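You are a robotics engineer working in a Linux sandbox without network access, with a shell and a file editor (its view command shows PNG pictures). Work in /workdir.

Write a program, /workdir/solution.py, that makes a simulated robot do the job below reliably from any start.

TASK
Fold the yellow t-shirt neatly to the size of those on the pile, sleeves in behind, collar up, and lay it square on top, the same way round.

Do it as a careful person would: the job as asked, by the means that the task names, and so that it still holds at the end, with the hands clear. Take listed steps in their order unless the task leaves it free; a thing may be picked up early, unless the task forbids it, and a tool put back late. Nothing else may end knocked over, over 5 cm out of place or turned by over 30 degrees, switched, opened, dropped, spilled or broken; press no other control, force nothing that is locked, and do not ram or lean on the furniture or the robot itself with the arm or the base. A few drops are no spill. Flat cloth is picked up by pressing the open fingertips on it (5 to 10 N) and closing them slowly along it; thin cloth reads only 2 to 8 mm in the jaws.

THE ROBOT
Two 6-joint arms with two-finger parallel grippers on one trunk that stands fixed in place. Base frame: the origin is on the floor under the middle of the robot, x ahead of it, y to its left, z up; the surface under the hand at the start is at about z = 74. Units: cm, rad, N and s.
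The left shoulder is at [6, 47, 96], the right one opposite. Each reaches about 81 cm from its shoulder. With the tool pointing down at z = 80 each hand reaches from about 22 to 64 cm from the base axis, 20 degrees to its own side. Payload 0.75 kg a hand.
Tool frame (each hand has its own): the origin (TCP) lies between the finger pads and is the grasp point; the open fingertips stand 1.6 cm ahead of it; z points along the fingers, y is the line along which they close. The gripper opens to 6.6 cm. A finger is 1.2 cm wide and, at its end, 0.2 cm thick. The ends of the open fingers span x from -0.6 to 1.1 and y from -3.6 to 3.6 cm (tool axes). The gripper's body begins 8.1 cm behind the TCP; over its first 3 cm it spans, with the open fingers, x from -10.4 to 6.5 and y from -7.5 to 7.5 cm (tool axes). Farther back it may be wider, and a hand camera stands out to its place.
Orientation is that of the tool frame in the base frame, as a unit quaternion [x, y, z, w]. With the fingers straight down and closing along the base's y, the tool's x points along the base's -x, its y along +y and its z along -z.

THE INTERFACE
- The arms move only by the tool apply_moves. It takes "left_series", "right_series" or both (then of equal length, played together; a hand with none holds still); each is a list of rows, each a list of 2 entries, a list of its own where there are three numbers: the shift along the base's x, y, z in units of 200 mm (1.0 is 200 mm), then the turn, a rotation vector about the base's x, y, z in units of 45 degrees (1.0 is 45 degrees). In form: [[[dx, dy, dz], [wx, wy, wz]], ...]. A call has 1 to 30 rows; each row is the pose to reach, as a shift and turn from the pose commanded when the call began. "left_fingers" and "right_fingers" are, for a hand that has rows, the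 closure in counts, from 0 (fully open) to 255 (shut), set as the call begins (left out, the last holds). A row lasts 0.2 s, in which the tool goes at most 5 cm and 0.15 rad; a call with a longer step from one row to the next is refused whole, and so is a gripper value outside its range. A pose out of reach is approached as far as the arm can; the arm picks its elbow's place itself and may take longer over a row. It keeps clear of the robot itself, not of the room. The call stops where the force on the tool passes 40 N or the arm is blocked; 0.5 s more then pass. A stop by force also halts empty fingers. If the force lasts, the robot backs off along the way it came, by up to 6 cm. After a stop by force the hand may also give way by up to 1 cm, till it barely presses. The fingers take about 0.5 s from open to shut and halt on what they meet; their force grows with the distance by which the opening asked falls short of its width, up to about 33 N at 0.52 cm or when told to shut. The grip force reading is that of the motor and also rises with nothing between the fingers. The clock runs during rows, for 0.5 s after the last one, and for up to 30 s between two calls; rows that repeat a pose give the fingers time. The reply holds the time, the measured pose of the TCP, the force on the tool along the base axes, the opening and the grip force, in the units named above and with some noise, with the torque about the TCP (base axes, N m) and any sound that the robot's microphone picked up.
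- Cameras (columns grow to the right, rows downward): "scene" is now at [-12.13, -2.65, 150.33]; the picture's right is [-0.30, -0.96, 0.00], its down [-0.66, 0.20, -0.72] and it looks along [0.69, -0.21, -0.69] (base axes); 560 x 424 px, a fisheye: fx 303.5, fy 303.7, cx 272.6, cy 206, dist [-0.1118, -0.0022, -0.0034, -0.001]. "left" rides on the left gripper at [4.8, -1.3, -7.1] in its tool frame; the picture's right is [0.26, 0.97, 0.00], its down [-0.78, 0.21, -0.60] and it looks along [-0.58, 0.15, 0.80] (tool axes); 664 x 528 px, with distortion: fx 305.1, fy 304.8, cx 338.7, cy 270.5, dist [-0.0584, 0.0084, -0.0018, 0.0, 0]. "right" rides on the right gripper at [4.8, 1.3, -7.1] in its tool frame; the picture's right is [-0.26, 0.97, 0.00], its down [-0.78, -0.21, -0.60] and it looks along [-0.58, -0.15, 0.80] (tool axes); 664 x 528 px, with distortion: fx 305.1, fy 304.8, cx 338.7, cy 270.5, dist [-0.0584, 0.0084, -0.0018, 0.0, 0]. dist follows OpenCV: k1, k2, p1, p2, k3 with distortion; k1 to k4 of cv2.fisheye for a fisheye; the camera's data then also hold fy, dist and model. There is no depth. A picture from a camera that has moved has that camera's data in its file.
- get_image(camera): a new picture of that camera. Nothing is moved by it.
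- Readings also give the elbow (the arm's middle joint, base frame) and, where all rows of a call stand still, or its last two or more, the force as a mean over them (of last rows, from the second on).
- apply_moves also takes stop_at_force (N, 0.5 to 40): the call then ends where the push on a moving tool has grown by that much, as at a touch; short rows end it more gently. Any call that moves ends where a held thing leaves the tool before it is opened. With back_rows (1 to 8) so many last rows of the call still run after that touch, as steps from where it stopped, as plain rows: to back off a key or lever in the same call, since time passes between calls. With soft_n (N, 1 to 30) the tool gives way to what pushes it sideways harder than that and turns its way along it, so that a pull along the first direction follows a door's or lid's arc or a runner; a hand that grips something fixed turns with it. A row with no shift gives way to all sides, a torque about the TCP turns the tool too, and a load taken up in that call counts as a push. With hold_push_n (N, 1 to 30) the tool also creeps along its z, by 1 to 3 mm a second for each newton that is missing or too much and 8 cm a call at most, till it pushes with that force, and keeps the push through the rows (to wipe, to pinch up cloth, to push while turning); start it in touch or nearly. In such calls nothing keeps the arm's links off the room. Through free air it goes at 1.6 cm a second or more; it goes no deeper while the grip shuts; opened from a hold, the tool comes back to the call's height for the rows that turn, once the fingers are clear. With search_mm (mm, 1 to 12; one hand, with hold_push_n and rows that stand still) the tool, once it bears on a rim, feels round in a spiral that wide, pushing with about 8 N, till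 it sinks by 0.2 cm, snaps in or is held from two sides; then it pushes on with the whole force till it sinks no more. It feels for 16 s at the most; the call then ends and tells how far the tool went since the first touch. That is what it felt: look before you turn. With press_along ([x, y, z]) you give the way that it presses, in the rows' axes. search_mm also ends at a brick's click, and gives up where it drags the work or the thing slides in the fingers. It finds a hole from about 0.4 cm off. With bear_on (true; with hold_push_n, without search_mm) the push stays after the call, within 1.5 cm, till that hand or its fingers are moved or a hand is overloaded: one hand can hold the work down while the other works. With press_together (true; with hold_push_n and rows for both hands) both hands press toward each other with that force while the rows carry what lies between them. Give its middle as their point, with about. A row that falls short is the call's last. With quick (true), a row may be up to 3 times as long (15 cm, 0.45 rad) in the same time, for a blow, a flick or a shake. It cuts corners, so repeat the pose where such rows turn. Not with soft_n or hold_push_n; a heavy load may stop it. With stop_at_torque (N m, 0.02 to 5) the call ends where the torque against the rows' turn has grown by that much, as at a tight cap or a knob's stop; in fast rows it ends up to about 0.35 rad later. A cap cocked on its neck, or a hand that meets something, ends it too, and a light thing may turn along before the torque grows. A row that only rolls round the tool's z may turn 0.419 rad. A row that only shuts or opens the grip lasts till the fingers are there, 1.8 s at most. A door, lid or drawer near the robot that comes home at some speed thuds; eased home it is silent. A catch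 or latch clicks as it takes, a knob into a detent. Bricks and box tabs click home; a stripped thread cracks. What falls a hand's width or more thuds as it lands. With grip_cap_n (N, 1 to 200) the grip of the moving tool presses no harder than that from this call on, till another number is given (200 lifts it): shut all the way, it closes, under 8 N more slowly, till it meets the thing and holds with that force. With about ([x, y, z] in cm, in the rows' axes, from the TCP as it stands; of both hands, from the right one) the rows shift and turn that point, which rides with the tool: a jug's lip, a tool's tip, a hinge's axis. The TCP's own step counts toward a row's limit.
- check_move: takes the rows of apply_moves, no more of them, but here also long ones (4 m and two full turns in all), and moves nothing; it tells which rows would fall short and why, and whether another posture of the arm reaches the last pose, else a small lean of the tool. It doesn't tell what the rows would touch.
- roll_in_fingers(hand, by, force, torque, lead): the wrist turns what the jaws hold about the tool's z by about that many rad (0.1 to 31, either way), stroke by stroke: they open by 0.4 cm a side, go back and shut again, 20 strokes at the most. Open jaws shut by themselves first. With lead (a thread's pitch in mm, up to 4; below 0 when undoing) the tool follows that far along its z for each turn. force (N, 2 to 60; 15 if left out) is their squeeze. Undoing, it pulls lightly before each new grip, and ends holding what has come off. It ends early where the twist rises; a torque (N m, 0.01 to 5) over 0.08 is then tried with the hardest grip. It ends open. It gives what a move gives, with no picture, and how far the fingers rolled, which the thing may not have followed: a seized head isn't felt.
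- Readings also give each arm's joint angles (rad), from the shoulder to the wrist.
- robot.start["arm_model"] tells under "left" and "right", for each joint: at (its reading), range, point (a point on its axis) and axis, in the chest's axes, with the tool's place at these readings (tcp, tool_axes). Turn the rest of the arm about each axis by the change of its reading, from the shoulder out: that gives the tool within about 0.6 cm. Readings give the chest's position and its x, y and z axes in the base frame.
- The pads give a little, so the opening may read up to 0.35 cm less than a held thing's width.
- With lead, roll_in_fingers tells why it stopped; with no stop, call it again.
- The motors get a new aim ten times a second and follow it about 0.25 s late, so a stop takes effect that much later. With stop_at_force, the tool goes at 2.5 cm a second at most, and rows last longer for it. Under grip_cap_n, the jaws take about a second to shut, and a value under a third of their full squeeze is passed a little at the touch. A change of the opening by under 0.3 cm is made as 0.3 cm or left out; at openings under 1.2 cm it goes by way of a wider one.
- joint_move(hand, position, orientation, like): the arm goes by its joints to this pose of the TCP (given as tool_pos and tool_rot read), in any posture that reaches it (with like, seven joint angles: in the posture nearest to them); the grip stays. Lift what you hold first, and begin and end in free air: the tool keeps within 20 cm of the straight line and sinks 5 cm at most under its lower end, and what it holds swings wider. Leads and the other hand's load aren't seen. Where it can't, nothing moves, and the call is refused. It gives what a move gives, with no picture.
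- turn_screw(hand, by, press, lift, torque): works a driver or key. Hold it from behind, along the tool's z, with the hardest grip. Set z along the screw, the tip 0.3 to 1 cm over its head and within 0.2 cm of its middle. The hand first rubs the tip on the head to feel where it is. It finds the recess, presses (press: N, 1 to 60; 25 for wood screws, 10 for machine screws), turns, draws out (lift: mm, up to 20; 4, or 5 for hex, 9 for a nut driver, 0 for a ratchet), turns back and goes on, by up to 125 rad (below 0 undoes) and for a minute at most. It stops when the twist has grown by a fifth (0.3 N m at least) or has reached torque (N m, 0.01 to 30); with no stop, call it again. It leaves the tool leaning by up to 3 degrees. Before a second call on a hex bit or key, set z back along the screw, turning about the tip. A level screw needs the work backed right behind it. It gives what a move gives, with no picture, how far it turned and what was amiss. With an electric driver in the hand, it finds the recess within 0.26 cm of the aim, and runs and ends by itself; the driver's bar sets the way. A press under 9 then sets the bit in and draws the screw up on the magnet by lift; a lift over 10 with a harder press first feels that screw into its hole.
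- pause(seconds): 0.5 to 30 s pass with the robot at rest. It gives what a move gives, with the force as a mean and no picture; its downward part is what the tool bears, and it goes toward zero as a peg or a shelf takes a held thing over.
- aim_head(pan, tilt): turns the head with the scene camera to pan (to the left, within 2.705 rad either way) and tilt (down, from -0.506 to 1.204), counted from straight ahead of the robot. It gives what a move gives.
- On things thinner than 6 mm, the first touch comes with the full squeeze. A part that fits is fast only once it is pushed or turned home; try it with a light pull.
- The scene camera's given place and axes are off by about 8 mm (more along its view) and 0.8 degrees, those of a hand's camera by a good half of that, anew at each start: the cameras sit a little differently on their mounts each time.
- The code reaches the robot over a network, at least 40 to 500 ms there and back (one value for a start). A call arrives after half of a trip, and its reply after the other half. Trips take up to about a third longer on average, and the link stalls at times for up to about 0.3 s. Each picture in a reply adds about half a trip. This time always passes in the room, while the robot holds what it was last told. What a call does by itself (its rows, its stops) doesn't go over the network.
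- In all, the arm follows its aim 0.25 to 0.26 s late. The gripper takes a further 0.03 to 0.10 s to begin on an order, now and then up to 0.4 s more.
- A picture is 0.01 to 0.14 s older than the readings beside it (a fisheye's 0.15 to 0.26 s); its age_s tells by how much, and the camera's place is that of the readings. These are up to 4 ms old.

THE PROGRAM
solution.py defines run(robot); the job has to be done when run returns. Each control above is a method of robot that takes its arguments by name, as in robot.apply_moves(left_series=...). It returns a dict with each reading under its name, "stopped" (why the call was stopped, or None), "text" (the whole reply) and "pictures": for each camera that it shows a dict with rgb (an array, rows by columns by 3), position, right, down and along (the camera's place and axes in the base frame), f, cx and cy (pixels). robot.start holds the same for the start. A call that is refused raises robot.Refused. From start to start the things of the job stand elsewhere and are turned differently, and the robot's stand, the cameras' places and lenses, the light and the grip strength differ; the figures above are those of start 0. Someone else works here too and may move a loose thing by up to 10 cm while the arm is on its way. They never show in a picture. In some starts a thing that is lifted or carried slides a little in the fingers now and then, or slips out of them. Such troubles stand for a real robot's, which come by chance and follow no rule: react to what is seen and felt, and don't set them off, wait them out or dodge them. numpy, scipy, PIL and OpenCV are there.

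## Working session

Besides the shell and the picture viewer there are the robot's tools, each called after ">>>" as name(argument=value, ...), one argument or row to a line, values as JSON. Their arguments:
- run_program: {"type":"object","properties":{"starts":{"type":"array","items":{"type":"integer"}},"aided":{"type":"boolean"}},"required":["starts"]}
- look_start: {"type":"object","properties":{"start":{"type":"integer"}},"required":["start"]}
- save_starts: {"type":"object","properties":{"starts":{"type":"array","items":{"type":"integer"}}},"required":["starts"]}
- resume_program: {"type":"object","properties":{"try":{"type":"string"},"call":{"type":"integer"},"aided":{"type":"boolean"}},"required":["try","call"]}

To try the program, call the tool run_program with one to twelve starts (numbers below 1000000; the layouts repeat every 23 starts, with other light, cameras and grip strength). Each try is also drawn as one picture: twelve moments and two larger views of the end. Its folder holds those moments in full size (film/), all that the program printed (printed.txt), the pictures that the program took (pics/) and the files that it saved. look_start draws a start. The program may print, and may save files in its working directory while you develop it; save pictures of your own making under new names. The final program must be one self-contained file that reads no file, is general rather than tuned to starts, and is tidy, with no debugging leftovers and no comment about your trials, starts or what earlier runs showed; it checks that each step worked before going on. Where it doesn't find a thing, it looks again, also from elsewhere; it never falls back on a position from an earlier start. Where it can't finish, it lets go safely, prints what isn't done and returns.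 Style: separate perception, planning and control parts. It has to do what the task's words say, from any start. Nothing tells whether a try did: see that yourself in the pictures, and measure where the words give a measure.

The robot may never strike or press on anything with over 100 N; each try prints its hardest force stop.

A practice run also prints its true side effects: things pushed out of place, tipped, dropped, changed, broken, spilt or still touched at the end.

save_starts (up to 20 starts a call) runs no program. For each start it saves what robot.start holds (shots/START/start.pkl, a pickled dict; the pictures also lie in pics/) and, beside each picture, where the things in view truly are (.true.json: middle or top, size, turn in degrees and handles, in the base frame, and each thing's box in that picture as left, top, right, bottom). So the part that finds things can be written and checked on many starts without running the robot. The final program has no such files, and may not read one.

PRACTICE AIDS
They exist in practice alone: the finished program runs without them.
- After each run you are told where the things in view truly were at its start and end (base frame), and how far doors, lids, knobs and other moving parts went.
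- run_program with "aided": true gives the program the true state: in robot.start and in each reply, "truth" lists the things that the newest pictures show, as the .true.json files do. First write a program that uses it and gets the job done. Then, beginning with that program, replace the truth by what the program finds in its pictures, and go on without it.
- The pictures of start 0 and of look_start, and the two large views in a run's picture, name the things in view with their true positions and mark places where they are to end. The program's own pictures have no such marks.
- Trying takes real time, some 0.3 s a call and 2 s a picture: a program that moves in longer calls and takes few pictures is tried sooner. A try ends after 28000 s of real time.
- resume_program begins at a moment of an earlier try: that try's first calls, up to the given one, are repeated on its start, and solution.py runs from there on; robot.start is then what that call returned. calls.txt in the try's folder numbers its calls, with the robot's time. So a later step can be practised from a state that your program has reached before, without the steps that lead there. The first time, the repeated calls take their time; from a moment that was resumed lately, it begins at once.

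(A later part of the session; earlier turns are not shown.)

>>> run_program(
  starts=[299,321,301,307,303,305,308,310,312,316,318,319],
  aided=true,
)

```text
start 299: the program ran to its end; ended at 285 s after 137 calls; force stops 0; side effects: none; picture: runs/041_start299/film.png
truly, at the start (base frame, cm): yellow t-shirt middle [50.6, -11.0, 74.2], its own corners (two of the hem, then the upper outer ends) [[30.1, -26.1, 74.2], [30.1, 4.1, 74.3], [60.7, 12.0, 74.3], [60.7, -34.0, 74.3]], the middle of its top edge [68.6, -11.0, 74.2], 100% lying open; folded yellow t-shirt middle [45.3, -44.9, 77.0], turned -90.0 degrees; folded yellow t-shirt middle [45.9, -45.5, 75.0], turned -93.0 degrees
truly, at the end (base frame, cm): yellow t-shirt middle [44.8, -44.5, 79.5], its own corners (two of the hem, then the upper outer ends) [[51.3, -40.7, 78.6], [51.6, -52.2, 78.4], [52.0, -43.0, 78.9], [49.9, -45.3, 78.4]], the middle of its top edge [55.0, -43.8, 78.2], 31% lying open; folded yellow t-shirt middle [45.5, -44.3, 77.0], turned -89.0 degrees; folded yellow t-shirt middle [46.2, -43.5, 75.0], turned -90.0 degrees

start 321: the program ran to its end; ended at 254 s after 129 calls; force stops 0; side effects: none; picture: runs/041_start321/film.png
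truly, at the start (base frame, cm): yellow t-shirt middle [50.6, -11.0, 74.2], its own corners (two of the hem, then the upper outer ends) [[30.1, -26.1, 74.2], [30.1, 4.1, 74.3], [60.7, 12.0, 74.3], [60.7, -34.0, 74.3]], the middle of its top edge [68.6, -11.0, 74.2], 100% lying open; folded yellow t-shirt middle [49.2, -47.7, 77.0], turned -78.0 degrees; folded yellow t-shirt middle [49.9, -47.9, 75.0], turned -80.0 degrees
truly, at the end (base frame, cm): yellow t-shirt middle [48.0, -49.0, 79.4], its own corners (two of the hem, then the upper outer ends) [[54.3, -43.6, 79.3], [55.8, -56.1, 75.7], [53.8, -46.7, 79.4], [52.8, -46.5, 79.0]], the middle of its top edge [58.2, -47.4, 78.2], 31% lying open; folded yellow t-shirt middle [48.8, -47.0, 77.0], turned -75.0 degrees; folded yellow t-shirt middle [49.1, -45.8, 75.0], turned -75.0 degrees

start 301: the program ran to its end; ended at 220 s after 123 calls; force stops 0; side effects: none; picture: runs/041_start301/film.png
truly, at the start (base frame, cm): yellow t-shirt middle [50.6, 9.0, 74.2], its own corners (two of the hem, then the upper outer ends) [[30.1, -6.1, 74.2], [30.1, 24.1, 74.3], [60.7, 32.0, 74.3], [60.7, -14.0, 74.3]], the middle of its top edge [68.6, 9.0, 74.2], 100% lying open; folded yellow t-shirt middle [44.1, -27.0, 77.0], turned -72.0 degrees; folded yellow t-shirt middle [44.8, -27.1, 75.0], turned -74.0 degrees
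truly, at the end (base frame, cm): yellow t-shirt middle [43.2, -25.6, 79.4], its own corners (two of the hem, then the upper outer ends) [[46.3, -16.3, 78.7], [52.5, -26.5, 78.5], [47.7, -23.3, 79.4], [48.1, -24.4, 78.6]], the middle of its top edge [52.1, -21.1, 78.1], 28% lying open; folded yellow t-shirt middle [43.6, -25.9, 77.0], turned -64.0 degrees; folded yellow t-shirt middle [44.1, -25.2, 75.0], turned -67.0 degrees

start 307: the program ran to its end; ended at 350 s after 187 calls; force stops 0; side effects: none; picture: runs/041_start307/film.png
truly, at the start (base frame, cm): yellow t-shirt middle [50.5, 13.2, 74.2], its own corners (two of the hem, then the upper outer ends) [[30.0, -1.9, 74.2], [29.9, 28.2, 74.2], [60.5, 36.3, 74.3], [60.7, -9.8, 74.3]], the middle of its top edge [68.5, 13.3, 74.2], 100% lying open; folded yellow t-shirt middle [49.7, -25.7, 77.0], turned -83.0 degrees; folded yellow t-shirt middle [50.4, -26.0, 75.0], turned -86.0 degrees
truly, at the end (base frame, cm): yellow t-shirt middle [49.8, -25.7, 79.1], its own corners (two of the hem, then the upper outer ends) [[54.8, -16.2, 78.2], [52.8, -34.2, 74.2], [58.4, -26.1, 78.2], [55.2, -25.2, 78.2]], the middle of its top edge [60.4, -21.5, 77.8], 33% lying open; folded yellow t-shirt middle [50.5, -24.8, 77.0], turned -79.0 degrees; folded yellow t-shirt middle [51.3, -23.3, 75.0], turned -76.0 degrees

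start 303: the program ran to its end; ended at 229 s after 126 calls; force stops 0; side effects: none; picture: runs/041_start303/film.png
truly, at the start (base frame, cm): yellow t-shirt middle [45.6, -6.0, 74.2], its own corners (two of the hem, then the upper outer ends) [[25.1, -21.1, 74.2], [25.1, 9.1, 74.3], [55.7, 17.0, 74.3], [55.7, -29.0, 74.3]], the middle of its top edge [63.6, -6.0, 74.2], 100% lying open; folded yellow t-shirt middle [35.7, -41.7, 77.0], turned -95.0 degrees; folded yellow t-shirt middle [36.2, -42.4, 75.0], turned -97.0 degrees
truly, at the end (base frame, cm): yellow t-shirt middle [34.4, -41.3, 79.3], its own corners (two of the hem, then the upper outer ends) [[42.0, -38.2, 78.9], [39.9, -50.9, 78.3], [40.9, -39.8, 79.1], [40.7, -41.1, 78.4]], the middle of its top edge [45.0, -41.1, 78.2], 32% lying open; folded yellow t-shirt middle [35.2, -41.3, 77.0], turned -94.0 degrees; folded yellow t-shirt middle [36.0, -39.9, 75.0], turned -91.0 degrees

start 305: the program ran to its end; ended at 183 s after 107 calls; force stops 0; side effects: none; picture: runs/041_start305/film.png
truly, at the start (base frame, cm): yellow t-shirt middle [45.6, 4.0, 74.2], its own corners (two of the hem, then the upper outer ends) [[25.1, -11.1, 74.2], [25.1, 19.1, 74.3], [55.7, 27.0, 74.3], [55.7, -19.0, 74.3]], the middle of its top edge [63.6, 4.0, 74.2], 100% lying open; folded yellow t-shirt middle [36.8, -29.3, 77.0], turned -95.0 degrees; folded yellow t-shirt middle [37.2, -30.0, 75.0], turned -98.0 degrees
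truly, at the end (base frame, cm): yellow t-shirt middle [36.1, -29.6, 79.4], its own corners (two of the hem, then the upper outer ends) [[44.0, -23.4, 78.6], [42.4, -36.3, 79.2], [41.6, -27.3, 79.1], [41.1, -30.3, 78.6]], the middle of its top edge [46.2, -31.4, 78.1], 29% lying open; folded yellow t-shirt middle [36.3, -29.6, 77.0], turned -98.0 degrees; folded yellow t-shirt middle [36.9, -29.0, 75.0], turned -98.0 degrees

start 308: the program ran to its end; ended at 293 s after 170 calls; force stops 0; side effects: none; picture: runs/041_start308/film.png
truly, at the start (base frame, cm): yellow t-shirt middle [45.6, 4.0, 74.2], its own corners (two of the hem, then the upper outer ends) [[25.1, -11.1, 74.2], [25.1, 19.1, 74.3], [55.7, 27.0, 74.3], [55.7, -19.0, 74.3]], the middle of its top edge [63.6, 4.0, 74.2], 100% lying open; folded yellow t-shirt middle [39.4, -30.7, 77.0], turned -120.0 degrees; folded yellow t-shirt middle [39.0, -31.4, 75.0], turned -122.0 degrees
truly, at the end (base frame, cm): yellow t-shirt middle [38.6, -30.3, 79.5], its own corners (two of the hem, then the upper outer ends) [[47.8, -31.3, 78.7], [42.7, -38.8, 78.4], [44.7, -31.9, 79.8], [40.6, -33.4, 78.9]], the middle of its top edge [47.6, -34.6, 79.8], 28% lying open; folded yellow t-shirt middle [39.2, -30.9, 77.0], turned -118.0 degrees; folded yellow t-shirt middle [39.3, -32.5, 75.0], turned -118.0 degrees

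start 310: the program ran to its end; ended at 301 s after 174 calls; force stops 0; side effects: none; picture: runs/041_start310/film.png
truly, at the start (base frame, cm): yellow t-shirt middle [40.0, 14.1, 74.2], its own corners (two of the hem, then the upper outer ends) [[18.9, -0.1, 74.2], [20.1, 29.9, 74.3], [51.0, 36.7, 74.3], [49.2, -9.3, 74.3]], the middle of its top edge [58.0, 13.4, 74.2], 100% lying open; folded yellow t-shirt middle [31.2, -26.0, 77.0], turned -78.0 degrees; folded yellow t-shirt middle [31.9, -26.2, 75.0], turned -81.0 degrees
truly, at the end (base frame, cm): yellow t-shirt middle [30.4, -25.4, 79.6], its own corners (two of the hem, then the upper outer ends) [[36.3, -18.9, 79.2], [38.3, -28.4, 78.7], [34.1, -22.1, 79.4], [34.8, -26.5, 78.7]], the middle of its top edge [39.7, -21.8, 79.0], 27% lying open; folded yellow t-shirt middle [30.7, -24.8, 77.0], turned -71.0 degrees; folded yellow t-shirt middle [31.5, -25.2, 75.0], turned -71.0 degrees

start 312: the program ran to its end; ended at 202 s after 116 calls; force stops 0; side effects: none; picture: runs/041_start312/film.png
truly, at the start (base frame, cm): yellow t-shirt middle [40.6, 9.0, 74.2], its own corners (two of the hem, then the upper outer ends) [[20.1, -6.1, 74.2], [20.1, 24.1, 74.3], [50.7, 32.0, 74.3], [50.7, -14.0, 74.3]], the middle of its top edge [58.6, 9.0, 74.2], 100% lying open; folded yellow t-shirt middle [39.4, -27.5, 77.0], turned -100.0 degrees; folded yellow t-shirt middle [39.7, -28.3, 75.0], turned -103.0 degrees
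truly, at the end (base frame, cm): yellow t-shirt middle [37.8, -29.0, 79.4], its own corners (two of the hem, then the upper outer ends) [[45.8, -26.5, 78.4], [41.0, -38.2, 78.5], [44.6, -27.9, 79.9], [43.7, -30.8, 78.5]], the middle of its top edge [48.1, -31.9, 77.9], 31% lying open; folded yellow t-shirt middle [38.4, -28.4, 77.0], turned -105.0 degrees; folded yellow t-shirt middle [38.9, -27.7, 75.0], turned -103.0 degrees

start 316: the program ran to its end; ended at 227 s after 117 calls; force stops 0; side effects: none; picture: runs/041_start316/film.png
truly, at the start (base frame, cm): yellow t-shirt middle [40.6, 4.0, 74.2], its own corners (two of the hem, then the upper outer ends) [[20.1, -11.1, 74.2], [20.1, 19.1, 74.3], [50.7, 27.0, 74.3], [50.7, -19.0, 74.3]], the middle of its top edge [58.6, 4.0, 74.2], 100% lying open; folded yellow t-shirt middle [31.8, -30.3, 77.0], turned -96.0 degrees; folded yellow t-shirt middle [32.2, -31.0, 75.0], turned -99.0 degrees
truly, at the end (base frame, cm): yellow t-shirt middle [31.2, -31.7, 79.4], its own corners (two of the hem, then the upper outer ends) [[39.8, -27.2, 79.0], [38.1, -41.7, 78.6], [37.4, -29.5, 80.6], [36.5, -32.4, 79.2]], the middle of its top edge [39.7, -31.1, 78.2], 29% lying open; folded yellow t-shirt middle [32.0, -30.7, 77.0], turned -94.0 degrees; folded yellow t-shirt middle [32.7, -29.9, 75.0], turned -94.0 degrees

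start 318: the program ran to its end; ended at 226 s after 135 calls; force stops 0; side effects: none; picture: runs/041_start318/film.png
truly, at the start (base frame, cm): yellow t-shirt middle [46.6, -4.7, 74.2], its own corners (two of the hem, then the upper outer ends) [[25.0, -18.3, 74.2], [27.2, 11.8, 74.2], [58.3, 17.5, 74.3], [55.0, -28.4, 74.3]], the middle of its top edge [64.5, -6.1, 74.2], 100% lying open; folded yellow t-shirt middle [35.5, -45.0, 77.0], turned -96.0 degrees; folded yellow t-shirt middle [35.9, -45.7, 75.0], turned -99.0 degrees
truly, at the end (base frame, cm): yellow t-shirt middle [33.6, -45.3, 79.3], its own corners (two of the hem, then the upper outer ends) [[41.3, -41.0, 78.5], [37.9, -56.9, 74.6], [39.9, -42.6, 80.0], [39.9, -46.0, 78.6]], the middle of its top edge [43.3, -44.5, 78.2], 31% lying open; folded yellow t-shirt middle [35.0, -45.1, 77.0], turned -94.0 degrees; folded yellow t-shirt middle [35.7, -44.0, 75.0], turned -92.0 degrees

start 319: the program ran to its end; ended at 273 s after 138 calls; force stops 0; side effects: none; picture: runs/041_start319/film.png
truly, at the start (base frame, cm): yellow t-shirt middle [45.6, -11.0, 74.2], its own corners (two of the hem, then the upper outer ends) [[25.1, -26.1, 74.2], [25.1, 4.1, 74.3], [55.7, 12.0, 74.3], [55.7, -34.0, 74.3]], the middle of its top edge [63.6, -11.0, 74.2], 100% lying open; folded yellow t-shirt middle [46.9, -47.7, 77.0], turned -92.0 degrees; folded yellow t-shirt middle [47.4, -48.4, 75.0], turned -94.0 degrees
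truly, at the end (base frame, cm): yellow t-shirt middle [45.9, -48.2, 79.3], its own corners (two of the hem, then the upper outer ends) [[53.6, -44.0, 78.9], [52.2, -58.4, 76.5], [50.4, -47.1, 79.8], [49.6, -49.2, 79.6]], the middle of its top edge [55.3, -47.5, 78.2], 30% lying open; folded yellow t-shirt middle [46.6, -47.5, 77.0], turned -87.0 degrees; folded yellow t-shirt middle [47.0, -46.3, 75.0], turned -87.0 degrees
```

```bash
cd /workdir; wc -l src/*.py; cat src/a_head.py src/b_see.py
```

```text
  102 src/a_head.py
  282 src/b_see.py
  229 src/c_plan.py
  278 src/d_control.py
  187 src/e_job.py
 1078 total
"""Folds a t-shirt that lies on its front and lays it on a pile of folded ones.

The shirt is turned face up by its hem. Each side is then pinched up along its
crease, so that side and sleeve hang free and are laid under; with the first
side the shirt is also swung round to the pile's way. The strip is picked up
across its middle, which folds it in half, and laid on the pile. As that takes
both hands, the pile is slid into their reach first and back to its place last.

Lengths are in cm and angles in degrees, in the base frame.
"""
import itertools

import cv2
import numpy as np
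from scipy import ndimage, optimize
from scipy.spatial.transform import Rotation as Rot

HANDS = ('left', 'right')
SIDE = {'left': 1, 'right': -1}
TABLE = 74.15
TIP = 1.6
OPEN = 6.6
DOWN = Rot.from_quat([0, 1, 0, 0])


class Trouble(Exception):
    """A step did not work."""


def unit(deg):
    return np.array([np.cos(np.radians(deg)), np.sin(np.radians(deg))])


def bearing(v):
    return np.degrees(np.arctan2(v[1], v[0]))


def wrap(deg):
    return (deg + 180) % 360 - 180


def xyz(xy, z):
    return np.array([xy[0], xy[1], z], float)


def both(value):
    return dict.fromkeys(HANDS, value)


class Frame:
    """Axes in the table's plane: u runs towards the collar, v to the left of it."""

    def __init__(self, origin, heading):
        self.origin, self.heading = np.array(origin, float), float(heading)
        self.u = unit(heading)
        self.v = np.array([-self.u[1], self.u[0]])

    def at(self, u, v=0.0):
        return self.origin + np.multiply.outer(u, self.u) + np.multiply.outer(v, self.v)

    def local(self, points):
        return (np.asarray(points) - self.origin) @ np.array([self.u, self.v]).T

    def moved(self, u=0.0, v=0.0, turn=0.0):
        return Frame(self.at(u, v), self.heading + turn)

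    def offset(self, other):
        """The u, v and turn that lead to the other frame."""
        return np.r_[self.local(other.origin), wrap(other.heading - self.heading)]


class Pose:
    """The point between the fingertips. The fingers close along unit(yaw + 90) and point down, tilted towards lean."""

    def __init__(self, p, yaw, lean=(0, 0)):
        self.p, self.yaw, self.lean = np.array(p, float), float(yaw), np.array(lean, float)
        tilt = np.hypot(*self.lean) + 1e-9
        self.along = xyz(np.sin(np.radians(tilt)) * self.lean / tilt, -np.cos(np.radians(tilt)))
        self.tcp = self.p - TIP * self.along

    @staticmethod
    def lean_towards(way):
        return np.degrees(np.arctan2(np.hypot(way[0], way[1]), -way[2])) * unit(bearing(way))

    @classmethod
    def of_tool(cls, tcp, rotation):
        along = rotation.apply([0, 0, 1])
        unturned = cls(tcp + TIP * along, 0, cls.lean_towards(along))
        return cls(unturned.p, -np.degrees((unturned.rotation.inv() * rotation).as_rotvec()[2]), unturned.lean)

    @property
    def rotation(self):
        return Rot.from_rotvec(np.radians([self.lean[1], -self.lean[0], 0])) * Rot.from_rotvec([0, 0, np.radians(self.yaw)]) * DOWN

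    def moved(self, xy=(0, 0), z=0.0):
        return Pose(self.p + xyz(xy, z), self.yaw, self.lean)

    def at(self, z):
        return Pose(xyz(self.p, z), self.yaw, self.lean)

    def toward(self, other, share):
        return Pose(*(a + (b - a) * share for a, b in ((self.p, other.p), (self.yaw, other.yaw), (self.lean, other.lean))))


# ---------------------------------------------------------------- perception

# Half of the shirt's outline as (u, v), from the hem to the nape; u = 0 joins the collar's tips.
PATTERN = np.array([(-39.2, 0), (-39.2, 15), (-16.6, 15), (-17.4, 19), (-9.1, 23.8), (-2.7, 11.6), (0, 4.8), (-0.9, 2.8), (-1.2, 0)])
LENGTH, HALF_WIDTH = -PATTERN[0, 0], PATTERN[1, 1]
FACE_UP_LENGTH = LENGTH - 0.7
# On the shirt's front: the white part of the print, and half of the dark seam below the collar's band.
PRINT = np.array([-13.8, -0.3])
NECKLINE = np.array([(-6.2, 0), (-5.9, 1.4), (-5.1, 2.9), (-3.8, 4.2), (-2.2, 5.2)])
# Half of a folded shirt's outline, about its middle.
FOLDED = np.array([(-10.4, 0), (-10.1, 4.5), (-9, 7.6), (-7, 8.4), (7, 8.7), (8.9, 4.6), (8.6, 0)])
PILE_HEIGHT = 4.0
# The creases' distance from the middle line (the hem's half is narrower, to lie hidden), and the half fold's from the collar.
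CREASE_AT_COLLAR, CREASE_AT_HEM, HALF_FOLD = 8.3, 7.4, 18.5
CELL = 0.25
GRID_X, GRID_Y = np.arange(14, 80, CELL), np.arange(-68, 50, CELL)


def outline_of(half, spacing=0.5):
    """Evenly spaced points round a symmetric shape."""
    corners = np.vstack([half, half[::-1] * [1, -1]])
    return np.vstack([np.linspace(a, b, int(np.linalg.norm(b - a) / spacing), endpoint=False) for a, b in zip(corners, corners[1:])])


def least_squares(misfit, start, step, **options):
    """Fit with wide central differences, which ride over the grain of a picture."""
    def slopes(x):
        return np.array([(misfit(x + d) - misfit(x - d)) / (2 * step) for d in step * np.eye(len(x))]).T
    return optimize.least_squares(misfit, start, jac=slopes, ftol=1e-4, xtol=1e-4, **options)


class Camera:
    """A picture, with a correction of the camera's place (cm) and turn (a rotation vector), both in its own axes."""

    def __init__(self, picture, correction=np.zeros(6)):
        axes = np.array([picture[k] for k in ('right', 'down', 'along')])
        self.picture = picture
        self.place = np.array(picture['position']) + correction[:3] @ axes
        self.axes = Rot.from_rotvec(correction[3:] @ axes).apply(axes)

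    def pixel(self, points):
        p, k = self.picture, self.picture['dist']
        x, y, z = np.moveaxis((points - self.place) @ self.axes.T, -1, 0)
        r = np.hypot(x, y) + 1e-9
        if p['model'] == 'fisheye':
            t = np.arctan2(r, z)
            t = t * (1 + k[0] * t ** 2 + k[1] * t ** 4 + k[2] * t ** 6 + k[3] * t ** 8)
        else:
            t = r / np.maximum(z, r / 2)
            t = t * (1 + k[0] * t ** 2 + k[1] * t ** 4 + k[4] * t ** 6)
        return np.stack([p['f'] * x / r * t + p['cx'], p['fy'] * y / r * t + p['cy']], -1)

    def colours(self, pixels):
        pixels = pixels.astype(np.float32)
        return cv2.remap(self.picture['rgb'].astype(np.float32), pixels[..., 0], pixels[..., 1], cv2.INTER_LINEAR)


def find_fingertip(camera, pose):
    """The pixel at which the dark, shut fingers end, or None."""
    tip, root = camera.pixel(np.array([pose.p, pose.p - 3 * pose.along]))
    axes = Frame(tip, bearing(tip - root))
    u, v = np.meshgrid(np.arange(-22, 20, 0.25), np.arange(-22, 22, 0.25), indexing='ij')
    light = cv2.GaussianBlur(camera.colours(axes.at(u, v)).max(-1), (0, 0), 2)
    black, ground = np.percentile(light, 2), np.percentile(light[u > 8], 20)
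    labels, count = ndimage.label(ndimage.binary_opening(light < 0.75 * black + 0.25 * ground, iterations=3))
    if not count or black > 0.6 * ground:
        return None
    core = labels == 1 + np.bincount(labels[labels > 0] - 1).argmax()
    distance = ndimage.distance_transform_edt(~core) * 0.25
    ground = np.median(light[(u > u[core].max() - 1) & (np.abs(distance - 3) < 0.5)])
    finger = core | (distance < 2.5) & (light < (black + ground) / 2)
    end = u[finger].max()
    return axes.at(end, v[finger & (u > end - 3)].mean()) if end < u.max() - 3 else None


def fit_calibration(sightings, upright):
    """The camera's correction and each arm's joint offsets, from where the fingertips were seen.

    A sighting is (hand, picture, the tip's place as read, its shift for each joint, pixel). With the hand
    upright the offsets hardly move the tip; upright gives each hand's shift for each joint there.
    """
    spread = np.r_[0.4, 0.7, 0.95, np.radians([0.45, 0.45, 0.45]), np.radians([2, 1.2, 1.2, 4, 1.5, 1] * 2)]

    def unpack(x):
        x = x * spread
        return x[:6], {'left': x[6:12], 'right': x[12:]}

    def misses(x):
        correction, offsets = unpack(x)
        return np.array([Camera(picture, correction).pixel(tip + shifts @ offsets[hand]) - pixel for hand, picture, tip, shifts, pixel in sightings])

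    def misfit(x):
        return np.r_[misses(x).ravel() / 0.6, np.ravel([upright[h] @ offsets for h, offsets in unpack(x)[1].items()]) / 0.3, x]

    if len(sightings) < 5:
        raise Trouble('the camera does not show the fingertips')
    x = least_squares(misfit, np.zeros(18), 0.05, loss='soft_l1', f_scale=2).x
    if np.median(np.linalg.norm(misses(x), axis=1)) > 2:
        raise Trouble('the camera does not show the fingertips where they should be')
    return unpack(x)


class TopView:
    """What a picture shows in the plane at height z: yellow cloth, and where the robot hides the view."""

    def __init__(self, camera, z=TABLE + 0.4):
        self.camera, self.z = camera, z
        self.xy = np.stack(np.meshgrid(GRID_X, GRID_Y, indexing='ij'), -1)
        pixels = camera.pixel(np.dstack([self.xy, np.full(self.xy.shape[:2], z)]))
        self.rgb = cv2.GaussianBlur(camera.colours(pixels), (0, 0), 0.8)
        warmth, light = self.rgb[..., 0] - self.rgb[..., 2], self.rgb.sum(-1) + 1
        yellow, table = warmth > 0.2 * light + 10, warmth < -0.06 * light
        if yellow.sum() * CELL ** 2 < 50 or not table.any():
            raise Trouble('no yellow cloth is in view')
        self.yellow = warmth > (np.median(warmth[yellow]) + np.median(warmth[table])) / 2
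        cloth = ndimage.binary_fill_holes(ndimage.binary_opening(self.yellow, iterations=2))
        dark = ~cloth & (light < 0.55 * np.median(light[table])) & (warmth > -0.07 * light)
        self.hidden = ndimage.binary_dilation(ndimage.binary_opening(dark, iterations=2), iterations=4)
        self.cloth = cloth
        inside, outside = (cv2.distanceTransform(np.uint8(mask), cv2.DIST_L2, cv2.DIST_MASK_PRECISE) for mask in (cloth, ~cloth))
        self.depth = cv2.GaussianBlur(np.where(cloth, inside - 0.5, 0.5 - outside) * CELL, (0, 0), 1)

    def sample(self, field, points):
        cells = np.moveaxis((points - [GRID_X[0], GRID_Y[0]]) / CELL, -1, 0)
        return ndimage.map_coordinates(field, cells, output=float, order=1, mode='nearest')

    def new_cloth(self, earlier):
        """The area (cm2) of cloth that lies where the earlier view showed bare table."""
        return np.sum(self.cloth & (earlier.depth < -1) & ~earlier.hidden) * CELL ** 2

    def print_near(self, about):
        """The middle of the print's white part."""
        near = (np.linalg.norm(self.xy - about, axis=-1) < 11) & (self.depth > 1.5)
        paleness = cv2.GaussianBlur(self.rgb[..., 2] / (self.rgb[..., 0] + 1), (0, 0), 1.5)
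        if not near.any() or paleness[near].max() < 1.4 * np.median(paleness[near]):
            raise Trouble('the shirt does not lie face up')
        return self.xy[near & (paleness > (np.median(paleness[near]) + paleness[near].max()) / 2)].mean(0)

    def fit(self, frame, outline):
        """The frame moved so that the outline lies on the cloth's edge, and the share of it that does."""
        for reach in (2.0, 0.5):
            seen = outline[self.sample(self.hidden, frame.at(*outline.T)) < 0.5]
            if len(seen) < 0.3 * len(outline):
                return frame, 0.0

            def misfit(x):
                return np.r_[self.sample(self.depth, frame.moved(*x).at(*seen.T)), 0.05 * x]

            frame = frame.moved(*least_squares(misfit, np.zeros(3), 0.1, loss='cauchy', f_scale=reach).x)
        return frame, np.mean(np.abs(self.sample(self.depth, frame.at(*seen.T))) < 0.8)

    def edge(self, starts, direction, reach=30.0):
        """Median distance from the starts to the cloth's edge that way; nan if the edge is hidden."""
        steps = np.arange(0, reach, 0.1)
        lines = starts[:, None] + steps[:, None] * direction
        first = (self.sample(self.depth, lines) < 0).argmax(1)
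        valid = (first > 0) & (self.sample(self.hidden, lines[np.arange(len(lines)), first]) < 0.5)
        return float(np.median(steps[first[valid]])) if valid.any() else np.nan

    def search(self, polygon, headings, near=None):
        """The frame in which the polygon covers most cloth and least bare table, with little cloth just round it."""
        votes = np.where(self.cloth, 1, np.where(self.hidden, 0, -1))[::4, ::4].astype(np.float32)
        middle = (polygon.max(0) + polygon.min(0)) / 2
        size, best = int(np.linalg.norm(polygon - middle, axis=1).max()) + 3, (-np.inf, None)
        for heading in headings:
            stamp = np.zeros((2 * size + 1, 2 * size + 1), np.float32)
            cv2.fillPoly(stamp, [np.int32(np.round(Frame((size, size), heading).at(*(polygon - middle).T)[:, ::-1]))], 1)
            stamp = 2 * stamp - cv2.dilate(stamp, np.ones((5, 5)))
            score = cv2.filter2D(votes, -1, stamp, borderType=cv2.BORDER_CONSTANT) / np.abs(stamp).sum()
            if near is not None:
                score[np.linalg.norm(self.xy[::4, ::4] - near, axis=-1) > 14] = -1
            i, j = np.unravel_index(score.argmax(), score.shape)
            if score[i, j] > best[0]:
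                best = (score[i, j], Frame(self.xy[4 * i, 4 * j], heading).moved(*-middle))
        return best[1]


def find_shirt(view, headings, creases=(), length=LENGTH):
    """Frame of a shirt of this length whose sides (1 left, -1 right) are folded under at these creases."""
    outline = outline_of(PATTERN)
    shape = np.maximum(outline, [-length, -np.inf])
    for side in creases:
        shape[:, 1] = side * np.minimum(side * shape[:, 1], np.interp(shape[:, 0], [-LENGTH, 0], [CREASE_AT_HEM + 0.3, CREASE_AT_COLLAR + 0.3]))
    sleeves = (np.abs(shape[:, 1]) > 11) & (shape[:, 0] > -19)
    frame, share = view.fit(view.search(shape, headings), shape[~sleeves] if length < LENGTH and not creases else shape)
    if share < 0.4:
        raise Trouble('the shirt does not lie as it should')
    return frame


def find_face_up(view, heading, creases=()):
    return find_shirt(view, heading + np.arange(-30, 31, 6), creases, FACE_UP_LENGTH)


def check_folded_under(view, shirt, side):
    """Makes sure that the table is bare where that side and its sleeve would lie if they were not folded under."""
    u, v = np.meshgrid(np.arange(-36, -3), np.arange(12, 17))
    if np.mean(view.sample(view.depth, shirt.at(u, side * v)) > 0) > 0.15:
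        raise Trouble('a side or sleeve is not folded under')


def find_collar(view, shirt, slack=2.4):
    """The frame of a face-up shirt, made true at the collar by the print and, where they show, the neckline and the nape.

    Wrinkles may bring the collar nearer to the print by the slack.
    """
    spot = view.print_near(shirt.at(*PRINT))
    seam, nape = np.vstack([NECKLINE[:0:-1] * [1, -1], NECKLINE]), outline_of(PATTERN)
    chest = seam + 1.1 * (seam - [0.5, 0]) / np.linalg.norm(seam - [0.5, 0], axis=1)[:, None]
    nape = nape[nape[:, 0] > -1.3]
    frames = [Frame(spot, shirt.heading + swing).moved(more - PRINT[0] - 3, -PRINT[1], turn).moved(3)
              for swing in np.arange(-33, 34, 1.0) for more in np.arange(-slack, 1.3, 0.3) for turn in (-7, 0, 7)]
    points = np.array([frame.at(*np.vstack([seam, chest, nape]).T) for frame in frames])
    light, depth = view.sample(view.rgb[..., 0], points[:, :2 * len(seam)]) + 1, view.sample(view.depth, points)
    contrast = (np.clip(1 - light[:, :len(seam)] / light[:, len(seam):], -0.1, 0.13) * (depth[:, :len(seam)] > 0.4)).mean(1)
    miss = np.minimum(np.abs(depth[:, 2 * len(seam):]), 1.2).mean(1)
    best = np.argmax(contrast - 0.08 * miss)
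    return frames[best] if contrast[best] > 0.03 else Frame(spot, shirt.heading).moved(*-PRINT)


def shoulder_droop(view, collar, side):
    """How far the edge of a side's shoulder falls short of where it lies on a smooth shirt."""
    return max(0.0, -view.sample(view.depth, collar.at(np.array([-1.3, -2, -2.6]), side * np.array([8, 9.8, 11.4]))).mean())


def left_shoulder_is_smooth(view, heading):
    try:
        return shoulder_droop(view, find_collar(view, find_face_up(view, heading)), 1) < 1
    except Trouble:
        return False


def edge_near(view, starts, direction, expected, leeway=4.0):
    """How far the cloth reaches from the starts that way; what is expected if its edge is hidden or astray."""
    distance = view.edge(starts, direction)
    return distance if abs(distance - expected) < leeway else expected


def find_hem_corner(view, shirt, side, inside, length):
    """The shirt's axes at a corner of the hem, true at this distance inside the side's edge."""
    def hem_at(v):
        return -20 - edge_near(view, shirt.at(-20, side * (v - inside) + np.linspace(-1.2, 1.2, 5)), -shirt.u, length - 20, 14)

    v = edge_near(view, shirt.at(hem_at(HALF_WIDTH - 1) + np.linspace(3, 7, 5)), side * shirt.v, HALF_WIDTH, 3)
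    return shirt.moved(hem_at(v), side * v)


def find_strip(view, heading):
    """Frame of the shirt with both sides folded under, midway between the edges of its upper half."""
    strip = find_face_up(view, heading, (1, -1))
    for _ in range(2):
        ends = [edge_near(view, strip.at(-12, side * np.linspace(4, 5.6, 5)), strip.u, 12, 7) for side in (1, -1)]
        strip, middles = strip.moved(np.mean(ends) - 11.7), []
        for u in (-5, -HALF_FOLD):
            left, right = (edge_near(view, strip.at(u + np.linspace(-2, 2, 7)), side * strip.v, CREASE_AT_COLLAR) for side in (1, -1))
            middles.append(strip.at(u, (left - right) / 2))
        strip = Frame(middles[1], bearing(middles[0] - middles[1])).moved(HALF_FOLD)
    return strip


def find_pile(view, outline, near=None):
    """Frame of the pile. Without a last known one, its collar is at the end away from the print."""
    if near is not None:
        frame, share = view.fit(view.search(outline, near.heading + np.arange(-18, 19, 6), near.origin), outline)
    else:
        frame = view.search(outline, range(0, 180, 6))
        marks = (np.abs(frame.local(view.xy)).max(-1) < 7) & view.cloth
        paleness = view.rgb[..., 2][marks] / view.rgb[..., 0][marks]
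        way = bearing(frame.origin - view.xy[marks][paleness > np.percentile(paleness, 98)].mean(0))
        frame, share = view.fit(Frame(frame.origin, wrap(frame.heading + 90 * np.round(wrap(way - frame.heading) / 90))), outline)
    if share < 0.5:
        raise Trouble('the pile is not in view')
    return frame


def outline_about(view, frame):
    """The outline of the cloth round the frame's origin, in that frame."""
    ways = np.array([unit(angle) for angle in range(0, 360, 3)])
    outline = ways * [[view.edge(frame.origin[None], frame.at(*way) - frame.origin)] for way in ways]
    return outline[~np.isnan(outline[:, 0])]
```

```bash
cd /workdir; cat src/c_plan.py
```

```text
# ---------------------------------------------------------------- planning

MOUNT_EDGE, MOUNT_TOP = 17.4, 83.3      # the plate that carries the arms


def tour_for_calibration():
    """Pairs of poses that show the shut fingers' ends, from nearly upright to nearly level."""
    stops = (((40, 20, 98), (0, -30)), ((35, 25, 83), (-30, -5)), ((52, 25, 83), (-10, -15)), ((40, 12, 85), (0, -65)))
    return [{h: Pose(np.multiply(p, (1, s, 1)), -90 * s, np.multiply(lean, (1, s))) for h, s in SIDE.items()} for p, lean in stops]


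def mount_clearance(pose):
    """How far the gripper's body keeps from the arms' plate."""
    back, side = unit(pose.yaw), unit(pose.yaw + 90)
    corners = pose.p - 9.7 * pose.along + np.array([xyz(a * back + b * side, 0) for a, b in ((2, 7.5), (2, -7.5), (-3, 7.5), (-3, -7.5), (-6.5, 0))])
    corners[:, 2] += (corners[:, :2] - pose.p[:2] + 9.7 * pose.along[:2]) @ pose.along[:2]
    return np.maximum(corners[:, 0] - MOUNT_EDGE, corners[:, 2] - MOUNT_TOP - 1).min()


def fits_by_mount(arm, pose):
    return mount_clearance(pose) > 0.2 and mount_clearance(arm.as_read(pose)) > 0.4


def grip_pose(arm, xy, yaw, lean=0.0, z=TABLE):
    """The pose in reach that is nearest to this yaw and lean, and to having both fingertips level."""
    changes = sorted(itertools.product(range(-15, 16, 5), range(-70, 71, 2), range(-16, 17, 2)), key=lambda c: 1.5 * abs(c[0]) + abs(c[1]) + 2.5 * abs(c[2]))
    for turn, more, tilt in changes:
        pose = Pose(xyz(xy, z), yaw + turn, Frame((0, 0), yaw + turn).at(lean + more, tilt))
        if abs(lean + more) <= 50 and arm.stretch(pose) <= arm.EASY_STRETCH and fits_by_mount(arm, pose):
            return pose
    raise Trouble(f'the {arm.name} hand cannot reach the cloth')


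class Fold:
    """A pinch with both hands, and the way along which they then carry the cloth.

    grips: where to pinch. further: each hand's shift for another try. outward: the way to slide off at the end.
    heading: which way the collar points afterwards. way(grips): pairs of poses and the length of a row.
    """
    opening, force, loosening = 5.2, 8.5, 2.8
    thickness = both(0.29)      # read in the jaws when all layers are caught
    laying = 0                  # so many last stretches of the way are repeated if the cloth lands in wrinkles


class DrawOut(Fold):
    """Draws a hem that lies too near the arms' plate out to where it can be pinched."""
    opening, thickness, HEM_AT = 4.5, both(0.17), 24.6

    def __init__(self, arms, shirt, hem):
        self.grips = {h: grip_pose(arms[h], shirt.at(11 - LENGTH, SIDE[h] * 11.5), shirt.heading - SIDE[h] * 90) for h in HANDS}
        self.further, self.outward, self.heading = both(shirt.u), both(0.3 * shirt.u), shirt.heading
        self.pull = {h: max(0.0, self.HEM_AT - hem[h][0] - 1) * shirt.u for h in HANDS}

    def way(self, grips):
        return [({h: grips[h].moved(share * self.pull[h], 1.2) for h in HANDS}, 1.5) for share in (0.2, 1)]


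class TurnOver(Fold):
    """Lifts the shirt by its hem and lays it down on its back, collar to the near left."""
    opening, force, loosening, thickness, laying = 3.0, 6, 2.0, both(0.17), 4
    BITE, ASIDE = 1.4, 13
    FIRST, LAST = Frame((33, 30), -56), Frame((52.2, -3.3), -60)

    def __init__(self, arms, shirt, hem, pile):
        self.hem = Frame((hem['left'] + hem['right']) / 2, shirt.heading).moved(self.BITE)
        self.grips = {h: grip_pose(arms[h], hem[h] + self.BITE * shirt.u, shirt.heading - SIDE[h] * 90) for h in HANDS}
        clear = np.array([0, max(0.0, pile.at(*outline_of(FOLDED).T)[:, 1].max() + 13 - self.LAST.origin[1])])
        self.first, self.last = (Frame(frame.origin + clear, frame.heading) for frame in (self.FIRST, self.LAST))
        self.further, self.outward, self.heading = both(0.4 * shirt.u), both(self.last.u), self.last.heading + 180

    def way(self, grips):
        hem, first, last, drop = self.hem, self.first, self.last, LENGTH - 1.5 - self.BITE

        def hands(frame, z, lean=0):
            return {h: Pose(xyz(frame.at(0, SIDE[h] * (self.ASIDE + 0.2)), TABLE + z), frame.heading - SIDE[h] * 90, lean * frame.u) for h in HANDS}

        def laying(short):
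            share = short / np.linalg.norm(last.origin - first.origin)
            return Frame(last.origin + (first.origin - last.origin) * share, last.heading + (first.heading - last.heading) * share)

        return [(hands(hem.moved(3), 4), 2.5), (hands(hem.moved(8), 20, 10), 3.5),
                (hands(first.moved(4), drop + 3, 15), 3.5), (hands(first, drop + 3, 15), 2),
                (hands(first.moved(2), drop - 0.5, 10), 2), (hands(laying(drop / 2 + 2), drop / 2), 2.5),
                (hands(laying(5.5), 3.5), 2.5), (hands(last, 1.8), 2)]


def crease_points(collar, hem, side, crease):
    """Where the left hand (by the collar) and the right one (by the hem's corner) pinch the crease of a side."""
    return {'left': collar.at(-4.7, side * crease), 'right': hem.at(3.3, side * (CREASE_AT_HEM - HALF_WIDTH))}


class FirstSide(Fold):
    """Hangs the shirt from its left crease, swings it round and lays it down, collar away, on its side and sleeve."""
    TAUT, CREASE = 0.4, 8.6

    def __init__(self, arms, collar, hem):
        points = crease_points(collar, hem, 1, self.CREASE)
        along = bearing(points['left'] - points['right']) % 360
        self.grips = {'left': grip_pose(arms['left'], points['left'], along - 180, 8), 'right': grip_pose(arms['right'], points['right'], along)}
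        self.further, self.outward, self.heading = {'left': 0.7 * collar.v - 0.6 * collar.u, 'right': 0.7 * collar.u}, both(unit(107)), 15

    def way(self, grips):
        line = grips['left'].p[:2] - grips['right'].p[:2]
        crease, span = Frame(grips['left'].p[:2], bearing(line) % 360), np.linalg.norm(line) + self.TAUT
        drop = CREASE_AT_COLLAR + PATTERN[:, 1].max() + 0.2

        def hands(collar_end, heading, z, left_lean=(0, 0), right_lean=(0, 0)):
            axes = Frame(collar_end, heading)
            return {'left': Pose(xyz(axes.origin, TABLE + z), heading - 180, axes.at(*left_lean) - axes.origin),
                    'right': Pose(xyz(axes.at(-span), TABLE + z), heading, axes.at(*right_lean) - axes.origin)}

        return [({h: grips[h].moved(-0.5 * crease.v, 3) for h in HANDS}, 2.2), (hands(crease.at(0, -7), crease.heading, 17, (-10, 0)), 3),
                (hands((36, 19.5), 125, drop, (-8, 0)), 3), (hands((44, 12), 90, drop), 3), (hands((53, 0), 45, drop, right_lean=(5, 0)), 3),
                (hands((57, -7), 21, drop - 1, right_lean=(8, 0)), 2), (hands((57, -4.5), 20, drop - 4.5, right_lean=(8, 0)), 2),
                (hands((57, 7), 19, 15.5, right_lean=(5, 0)), 2.2), (hands((57, 19.5), 18, 3, right_lean=(3, 12)), 2.2),
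                (hands((56.5, 23.5), 17, 1.2, right_lean=(3, 20)), 1.6)]


class SecondSide(Fold):
    """Lifts the right crease across the shirt, which draws the side and sleeve in, and lays it back over them."""
    thickness = {'left': 0.34, 'right': 0.29}
    CREASE, LIFT = 8.6, {'left': 13.5, 'right': 9}

    def __init__(self, arms, collar, hem):
        points = crease_points(collar, hem, -1, self.CREASE)
        self.grips = {'left': grip_pose(arms['left'], points['left'], collar.heading),
                      'right': grip_pose(arms['right'], points['right'], collar.heading + 180, -6)}
        self.further, self.outward, self.heading = {'left': -0.6 * collar.u, 'right': 0.7 * collar.u}, both(-collar.v), collar.heading

    def way(self, grips):
        inward, lift = -self.outward['left'], self.LIFT
        return [({h: grips[h].moved(z=2) for h in HANDS}, 2.2),
                ({h: grips[h].moved((lift[h] + 0.3) * inward, lift[h] + 0.5) for h in HANDS}, 2.2),
                ({h: grips[h].moved((lift[h] / 2 - 0.7) * inward, lift[h] / 2) for h in HANDS}, 1.8),
                ({h: grips[h].moved(0.3 * inward, 0.8) for h in HANDS}, 1.8)]


class OntoPile(Fold):
    """Hangs the strip in half and lays it on the pile from the collar's end."""
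    opening, thickness = 5.5, both(0.45)
    ASIDE, LEAN, SLANT = 3.0, 42, 0.2
    FIRST, LAST = 11.3, 11.7 - HALF_FOLD        # the hands' first and last place along the pile

    def __init__(self, arms, strip, pile):
        self.middle, self.pile = strip.moved(-HALF_FOLD), pile
        self.grips = {h: grip_pose(arms[h], self.middle.at(-s * self.SLANT, s * self.ASIDE), strip.heading - s * 90, self.LEAN, TABLE + 0.3)
                      for h, s in SIDE.items()}
        self.further, self.outward, self.heading = {h: -0.2 * SIDE[h] * strip.v for h in HANDS}, both(-pile.u), pile.heading

    def way(self, grips):
        aside = {h: self.middle.local(grips[h].p[:2])[1] + 0.1 * SIDE[h] for h in HANDS}
        first, free = self.pile.moved(self.FIRST), PILE_HEIGHT + 21

        def hands(frame, z):
            return {h: Pose(xyz(frame.at(0, aside[h]), grips[h].p[2] + z), frame.heading - SIDE[h] * 90, -SIDE[h] * self.LEAN * frame.v) for h in HANDS}

        return [(hands(self.middle, 2.5), 2), (hands(self.middle, free - PILE_HEIGHT), 2.5), (hands(first.moved(0, 14), free), 2.5),
                (hands(first, free), 2), (hands(first.moved(-0.8), free - 3.5), 1.5),
                (hands(first.moved(-9.6), PILE_HEIGHT + 9.2), 1.8), (hands(self.pile.moved(self.LAST), PILE_HEIGHT + 2), 1.8)]

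    @classmethod
    def misplacement(cls, arms, pile):
        """How far a pile lies beyond the left hand's reach, too near the arms' plate or the strip, or turned too far."""
        return np.array([np.linalg.norm(pile.at(cls.FIRST, cls.ASIDE) - arms['left'].shoulder[:2]) - 75.5,
                         MOUNT_EDGE + 4.9 - pile.at(cls.LAST - 2.5, np.array([-cls.ASIDE, cls.ASIDE]))[:, 0].min(),
                         pile.at(*outline_of(FOLDED).T)[:, 1].max() + 5.5, (abs(wrap(pile.heading - 5)) - 25) / 4])


class Push:
    """A slide of the pile by two fingertips at the foot of one side: its way, in degrees from the collar's, and the arc."""
    EFFORT = {90: 0.4, -90: 0.4, 0: 0.8, 180: 1.2}
    HEIGHT, GYRATION, RUN_UP = TABLE + 0.7, 10.0, 2.0
    MOST = np.array([40, 7, 2.0])

    def __init__(self, pile, way, side, length, drift, bend):
        self.pile, self.way, self.length, self.drift, self.bend = pile, way, length, drift, bend
        self.depth, self.twist = side
        self.aside = -(np.radians(bend) * self.GYRATION ** 2 + 9 * np.sin(np.radians(drift))) / np.cos(np.radians(drift))

    def pile_after(self, travel):
        turn = self.bend * travel
        return Frame(self.pile.origin + travel * unit(self.pile.heading + self.way + self.drift + turn / 2), self.pile.heading + turn)

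    def hand(self, travel):
        """The hand's pose when the pile has gone this far; below zero it has not met the pile yet."""
        ahead = self.pile_after(max(travel, 0)).moved(turn=self.way)
        return Pose(xyz(ahead.at(min(travel, 0) - self.depth, np.clip(self.aside, -4.5, 4.5)), self.HEIGHT), ahead.heading + self.twist)

    def strain(self, arm):
        """By how much the push asks more than the fingers, the arm or the room give."""
        excess = [abs(self.aside) - 7]
        for pose in (self.hand(-self.RUN_UP), self.hand(self.length)):
            excess += [(arm.stretch(pose) - arm.LONGEST_STRETCH) / 11, 1.5 - mount_clearance(pose), (abs(arm.roll(pose)) - 155) / 5]
        return np.maximum(excess, 0)

    def stroke(self, travel):
        return [self.hand(part) for part in (-self.RUN_UP, *np.linspace(0, travel, 2 + int(travel / 4)))]


def plan_push(arm, pile, misplacement, sides):
    """The first of the one or two pushes that most easily bring the pile's misplacement well under zero."""
    def pushes(x, ways):
        chain = []
        for way, arc in zip(ways, np.reshape(x, (-1, 3)) * Push.MOST):
            chain.append(Push(chain[-1].pile_after(chain[-1].length) if chain else pile, way, sides[way], *arc))
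        return chain

    def shortfall(chain):
        return np.maximum(misplacement(chain[-1].pile_after(chain[-1].length)) + 1.2, 0)

    def misfit(x, ways):
        chain = pushes(x, ways)
        return np.r_[shortfall(chain), 0.35 * x, 2 * np.concatenate([push.strain(arm) for push in chain])]

    best = (np.inf, None)
    for count in (1, 2):
        straight = [np.ravel([(length, 0, 0) for length in lengths]) for lengths in itertools.product(np.linspace(0.03, 0.9, 9), repeat=count)]
        for ways in itertools.permutations(Push.EFFORT, count):
            effort = sum(Push.EFFORT[way] for way in ways)
            if effort >= best[0]:
                continue
            start = min(straight, key=lambda x: np.linalg.norm(shortfall(pushes(x, ways))))
            fit = optimize.least_squares(misfit, start, args=(ways,), bounds=([0, -1, -1] * count, 1), x_scale=[0.1, 1, 1] * count, ftol=0.01, max_nfev=15)
            first = pushes(fit.x, ways)[0]
            if fit.cost + effort < best[0] and first.length > 0.5 and first.strain(arm).max() < 0.5:
                best = (fit.cost + effort, first)
    return best[1]
```

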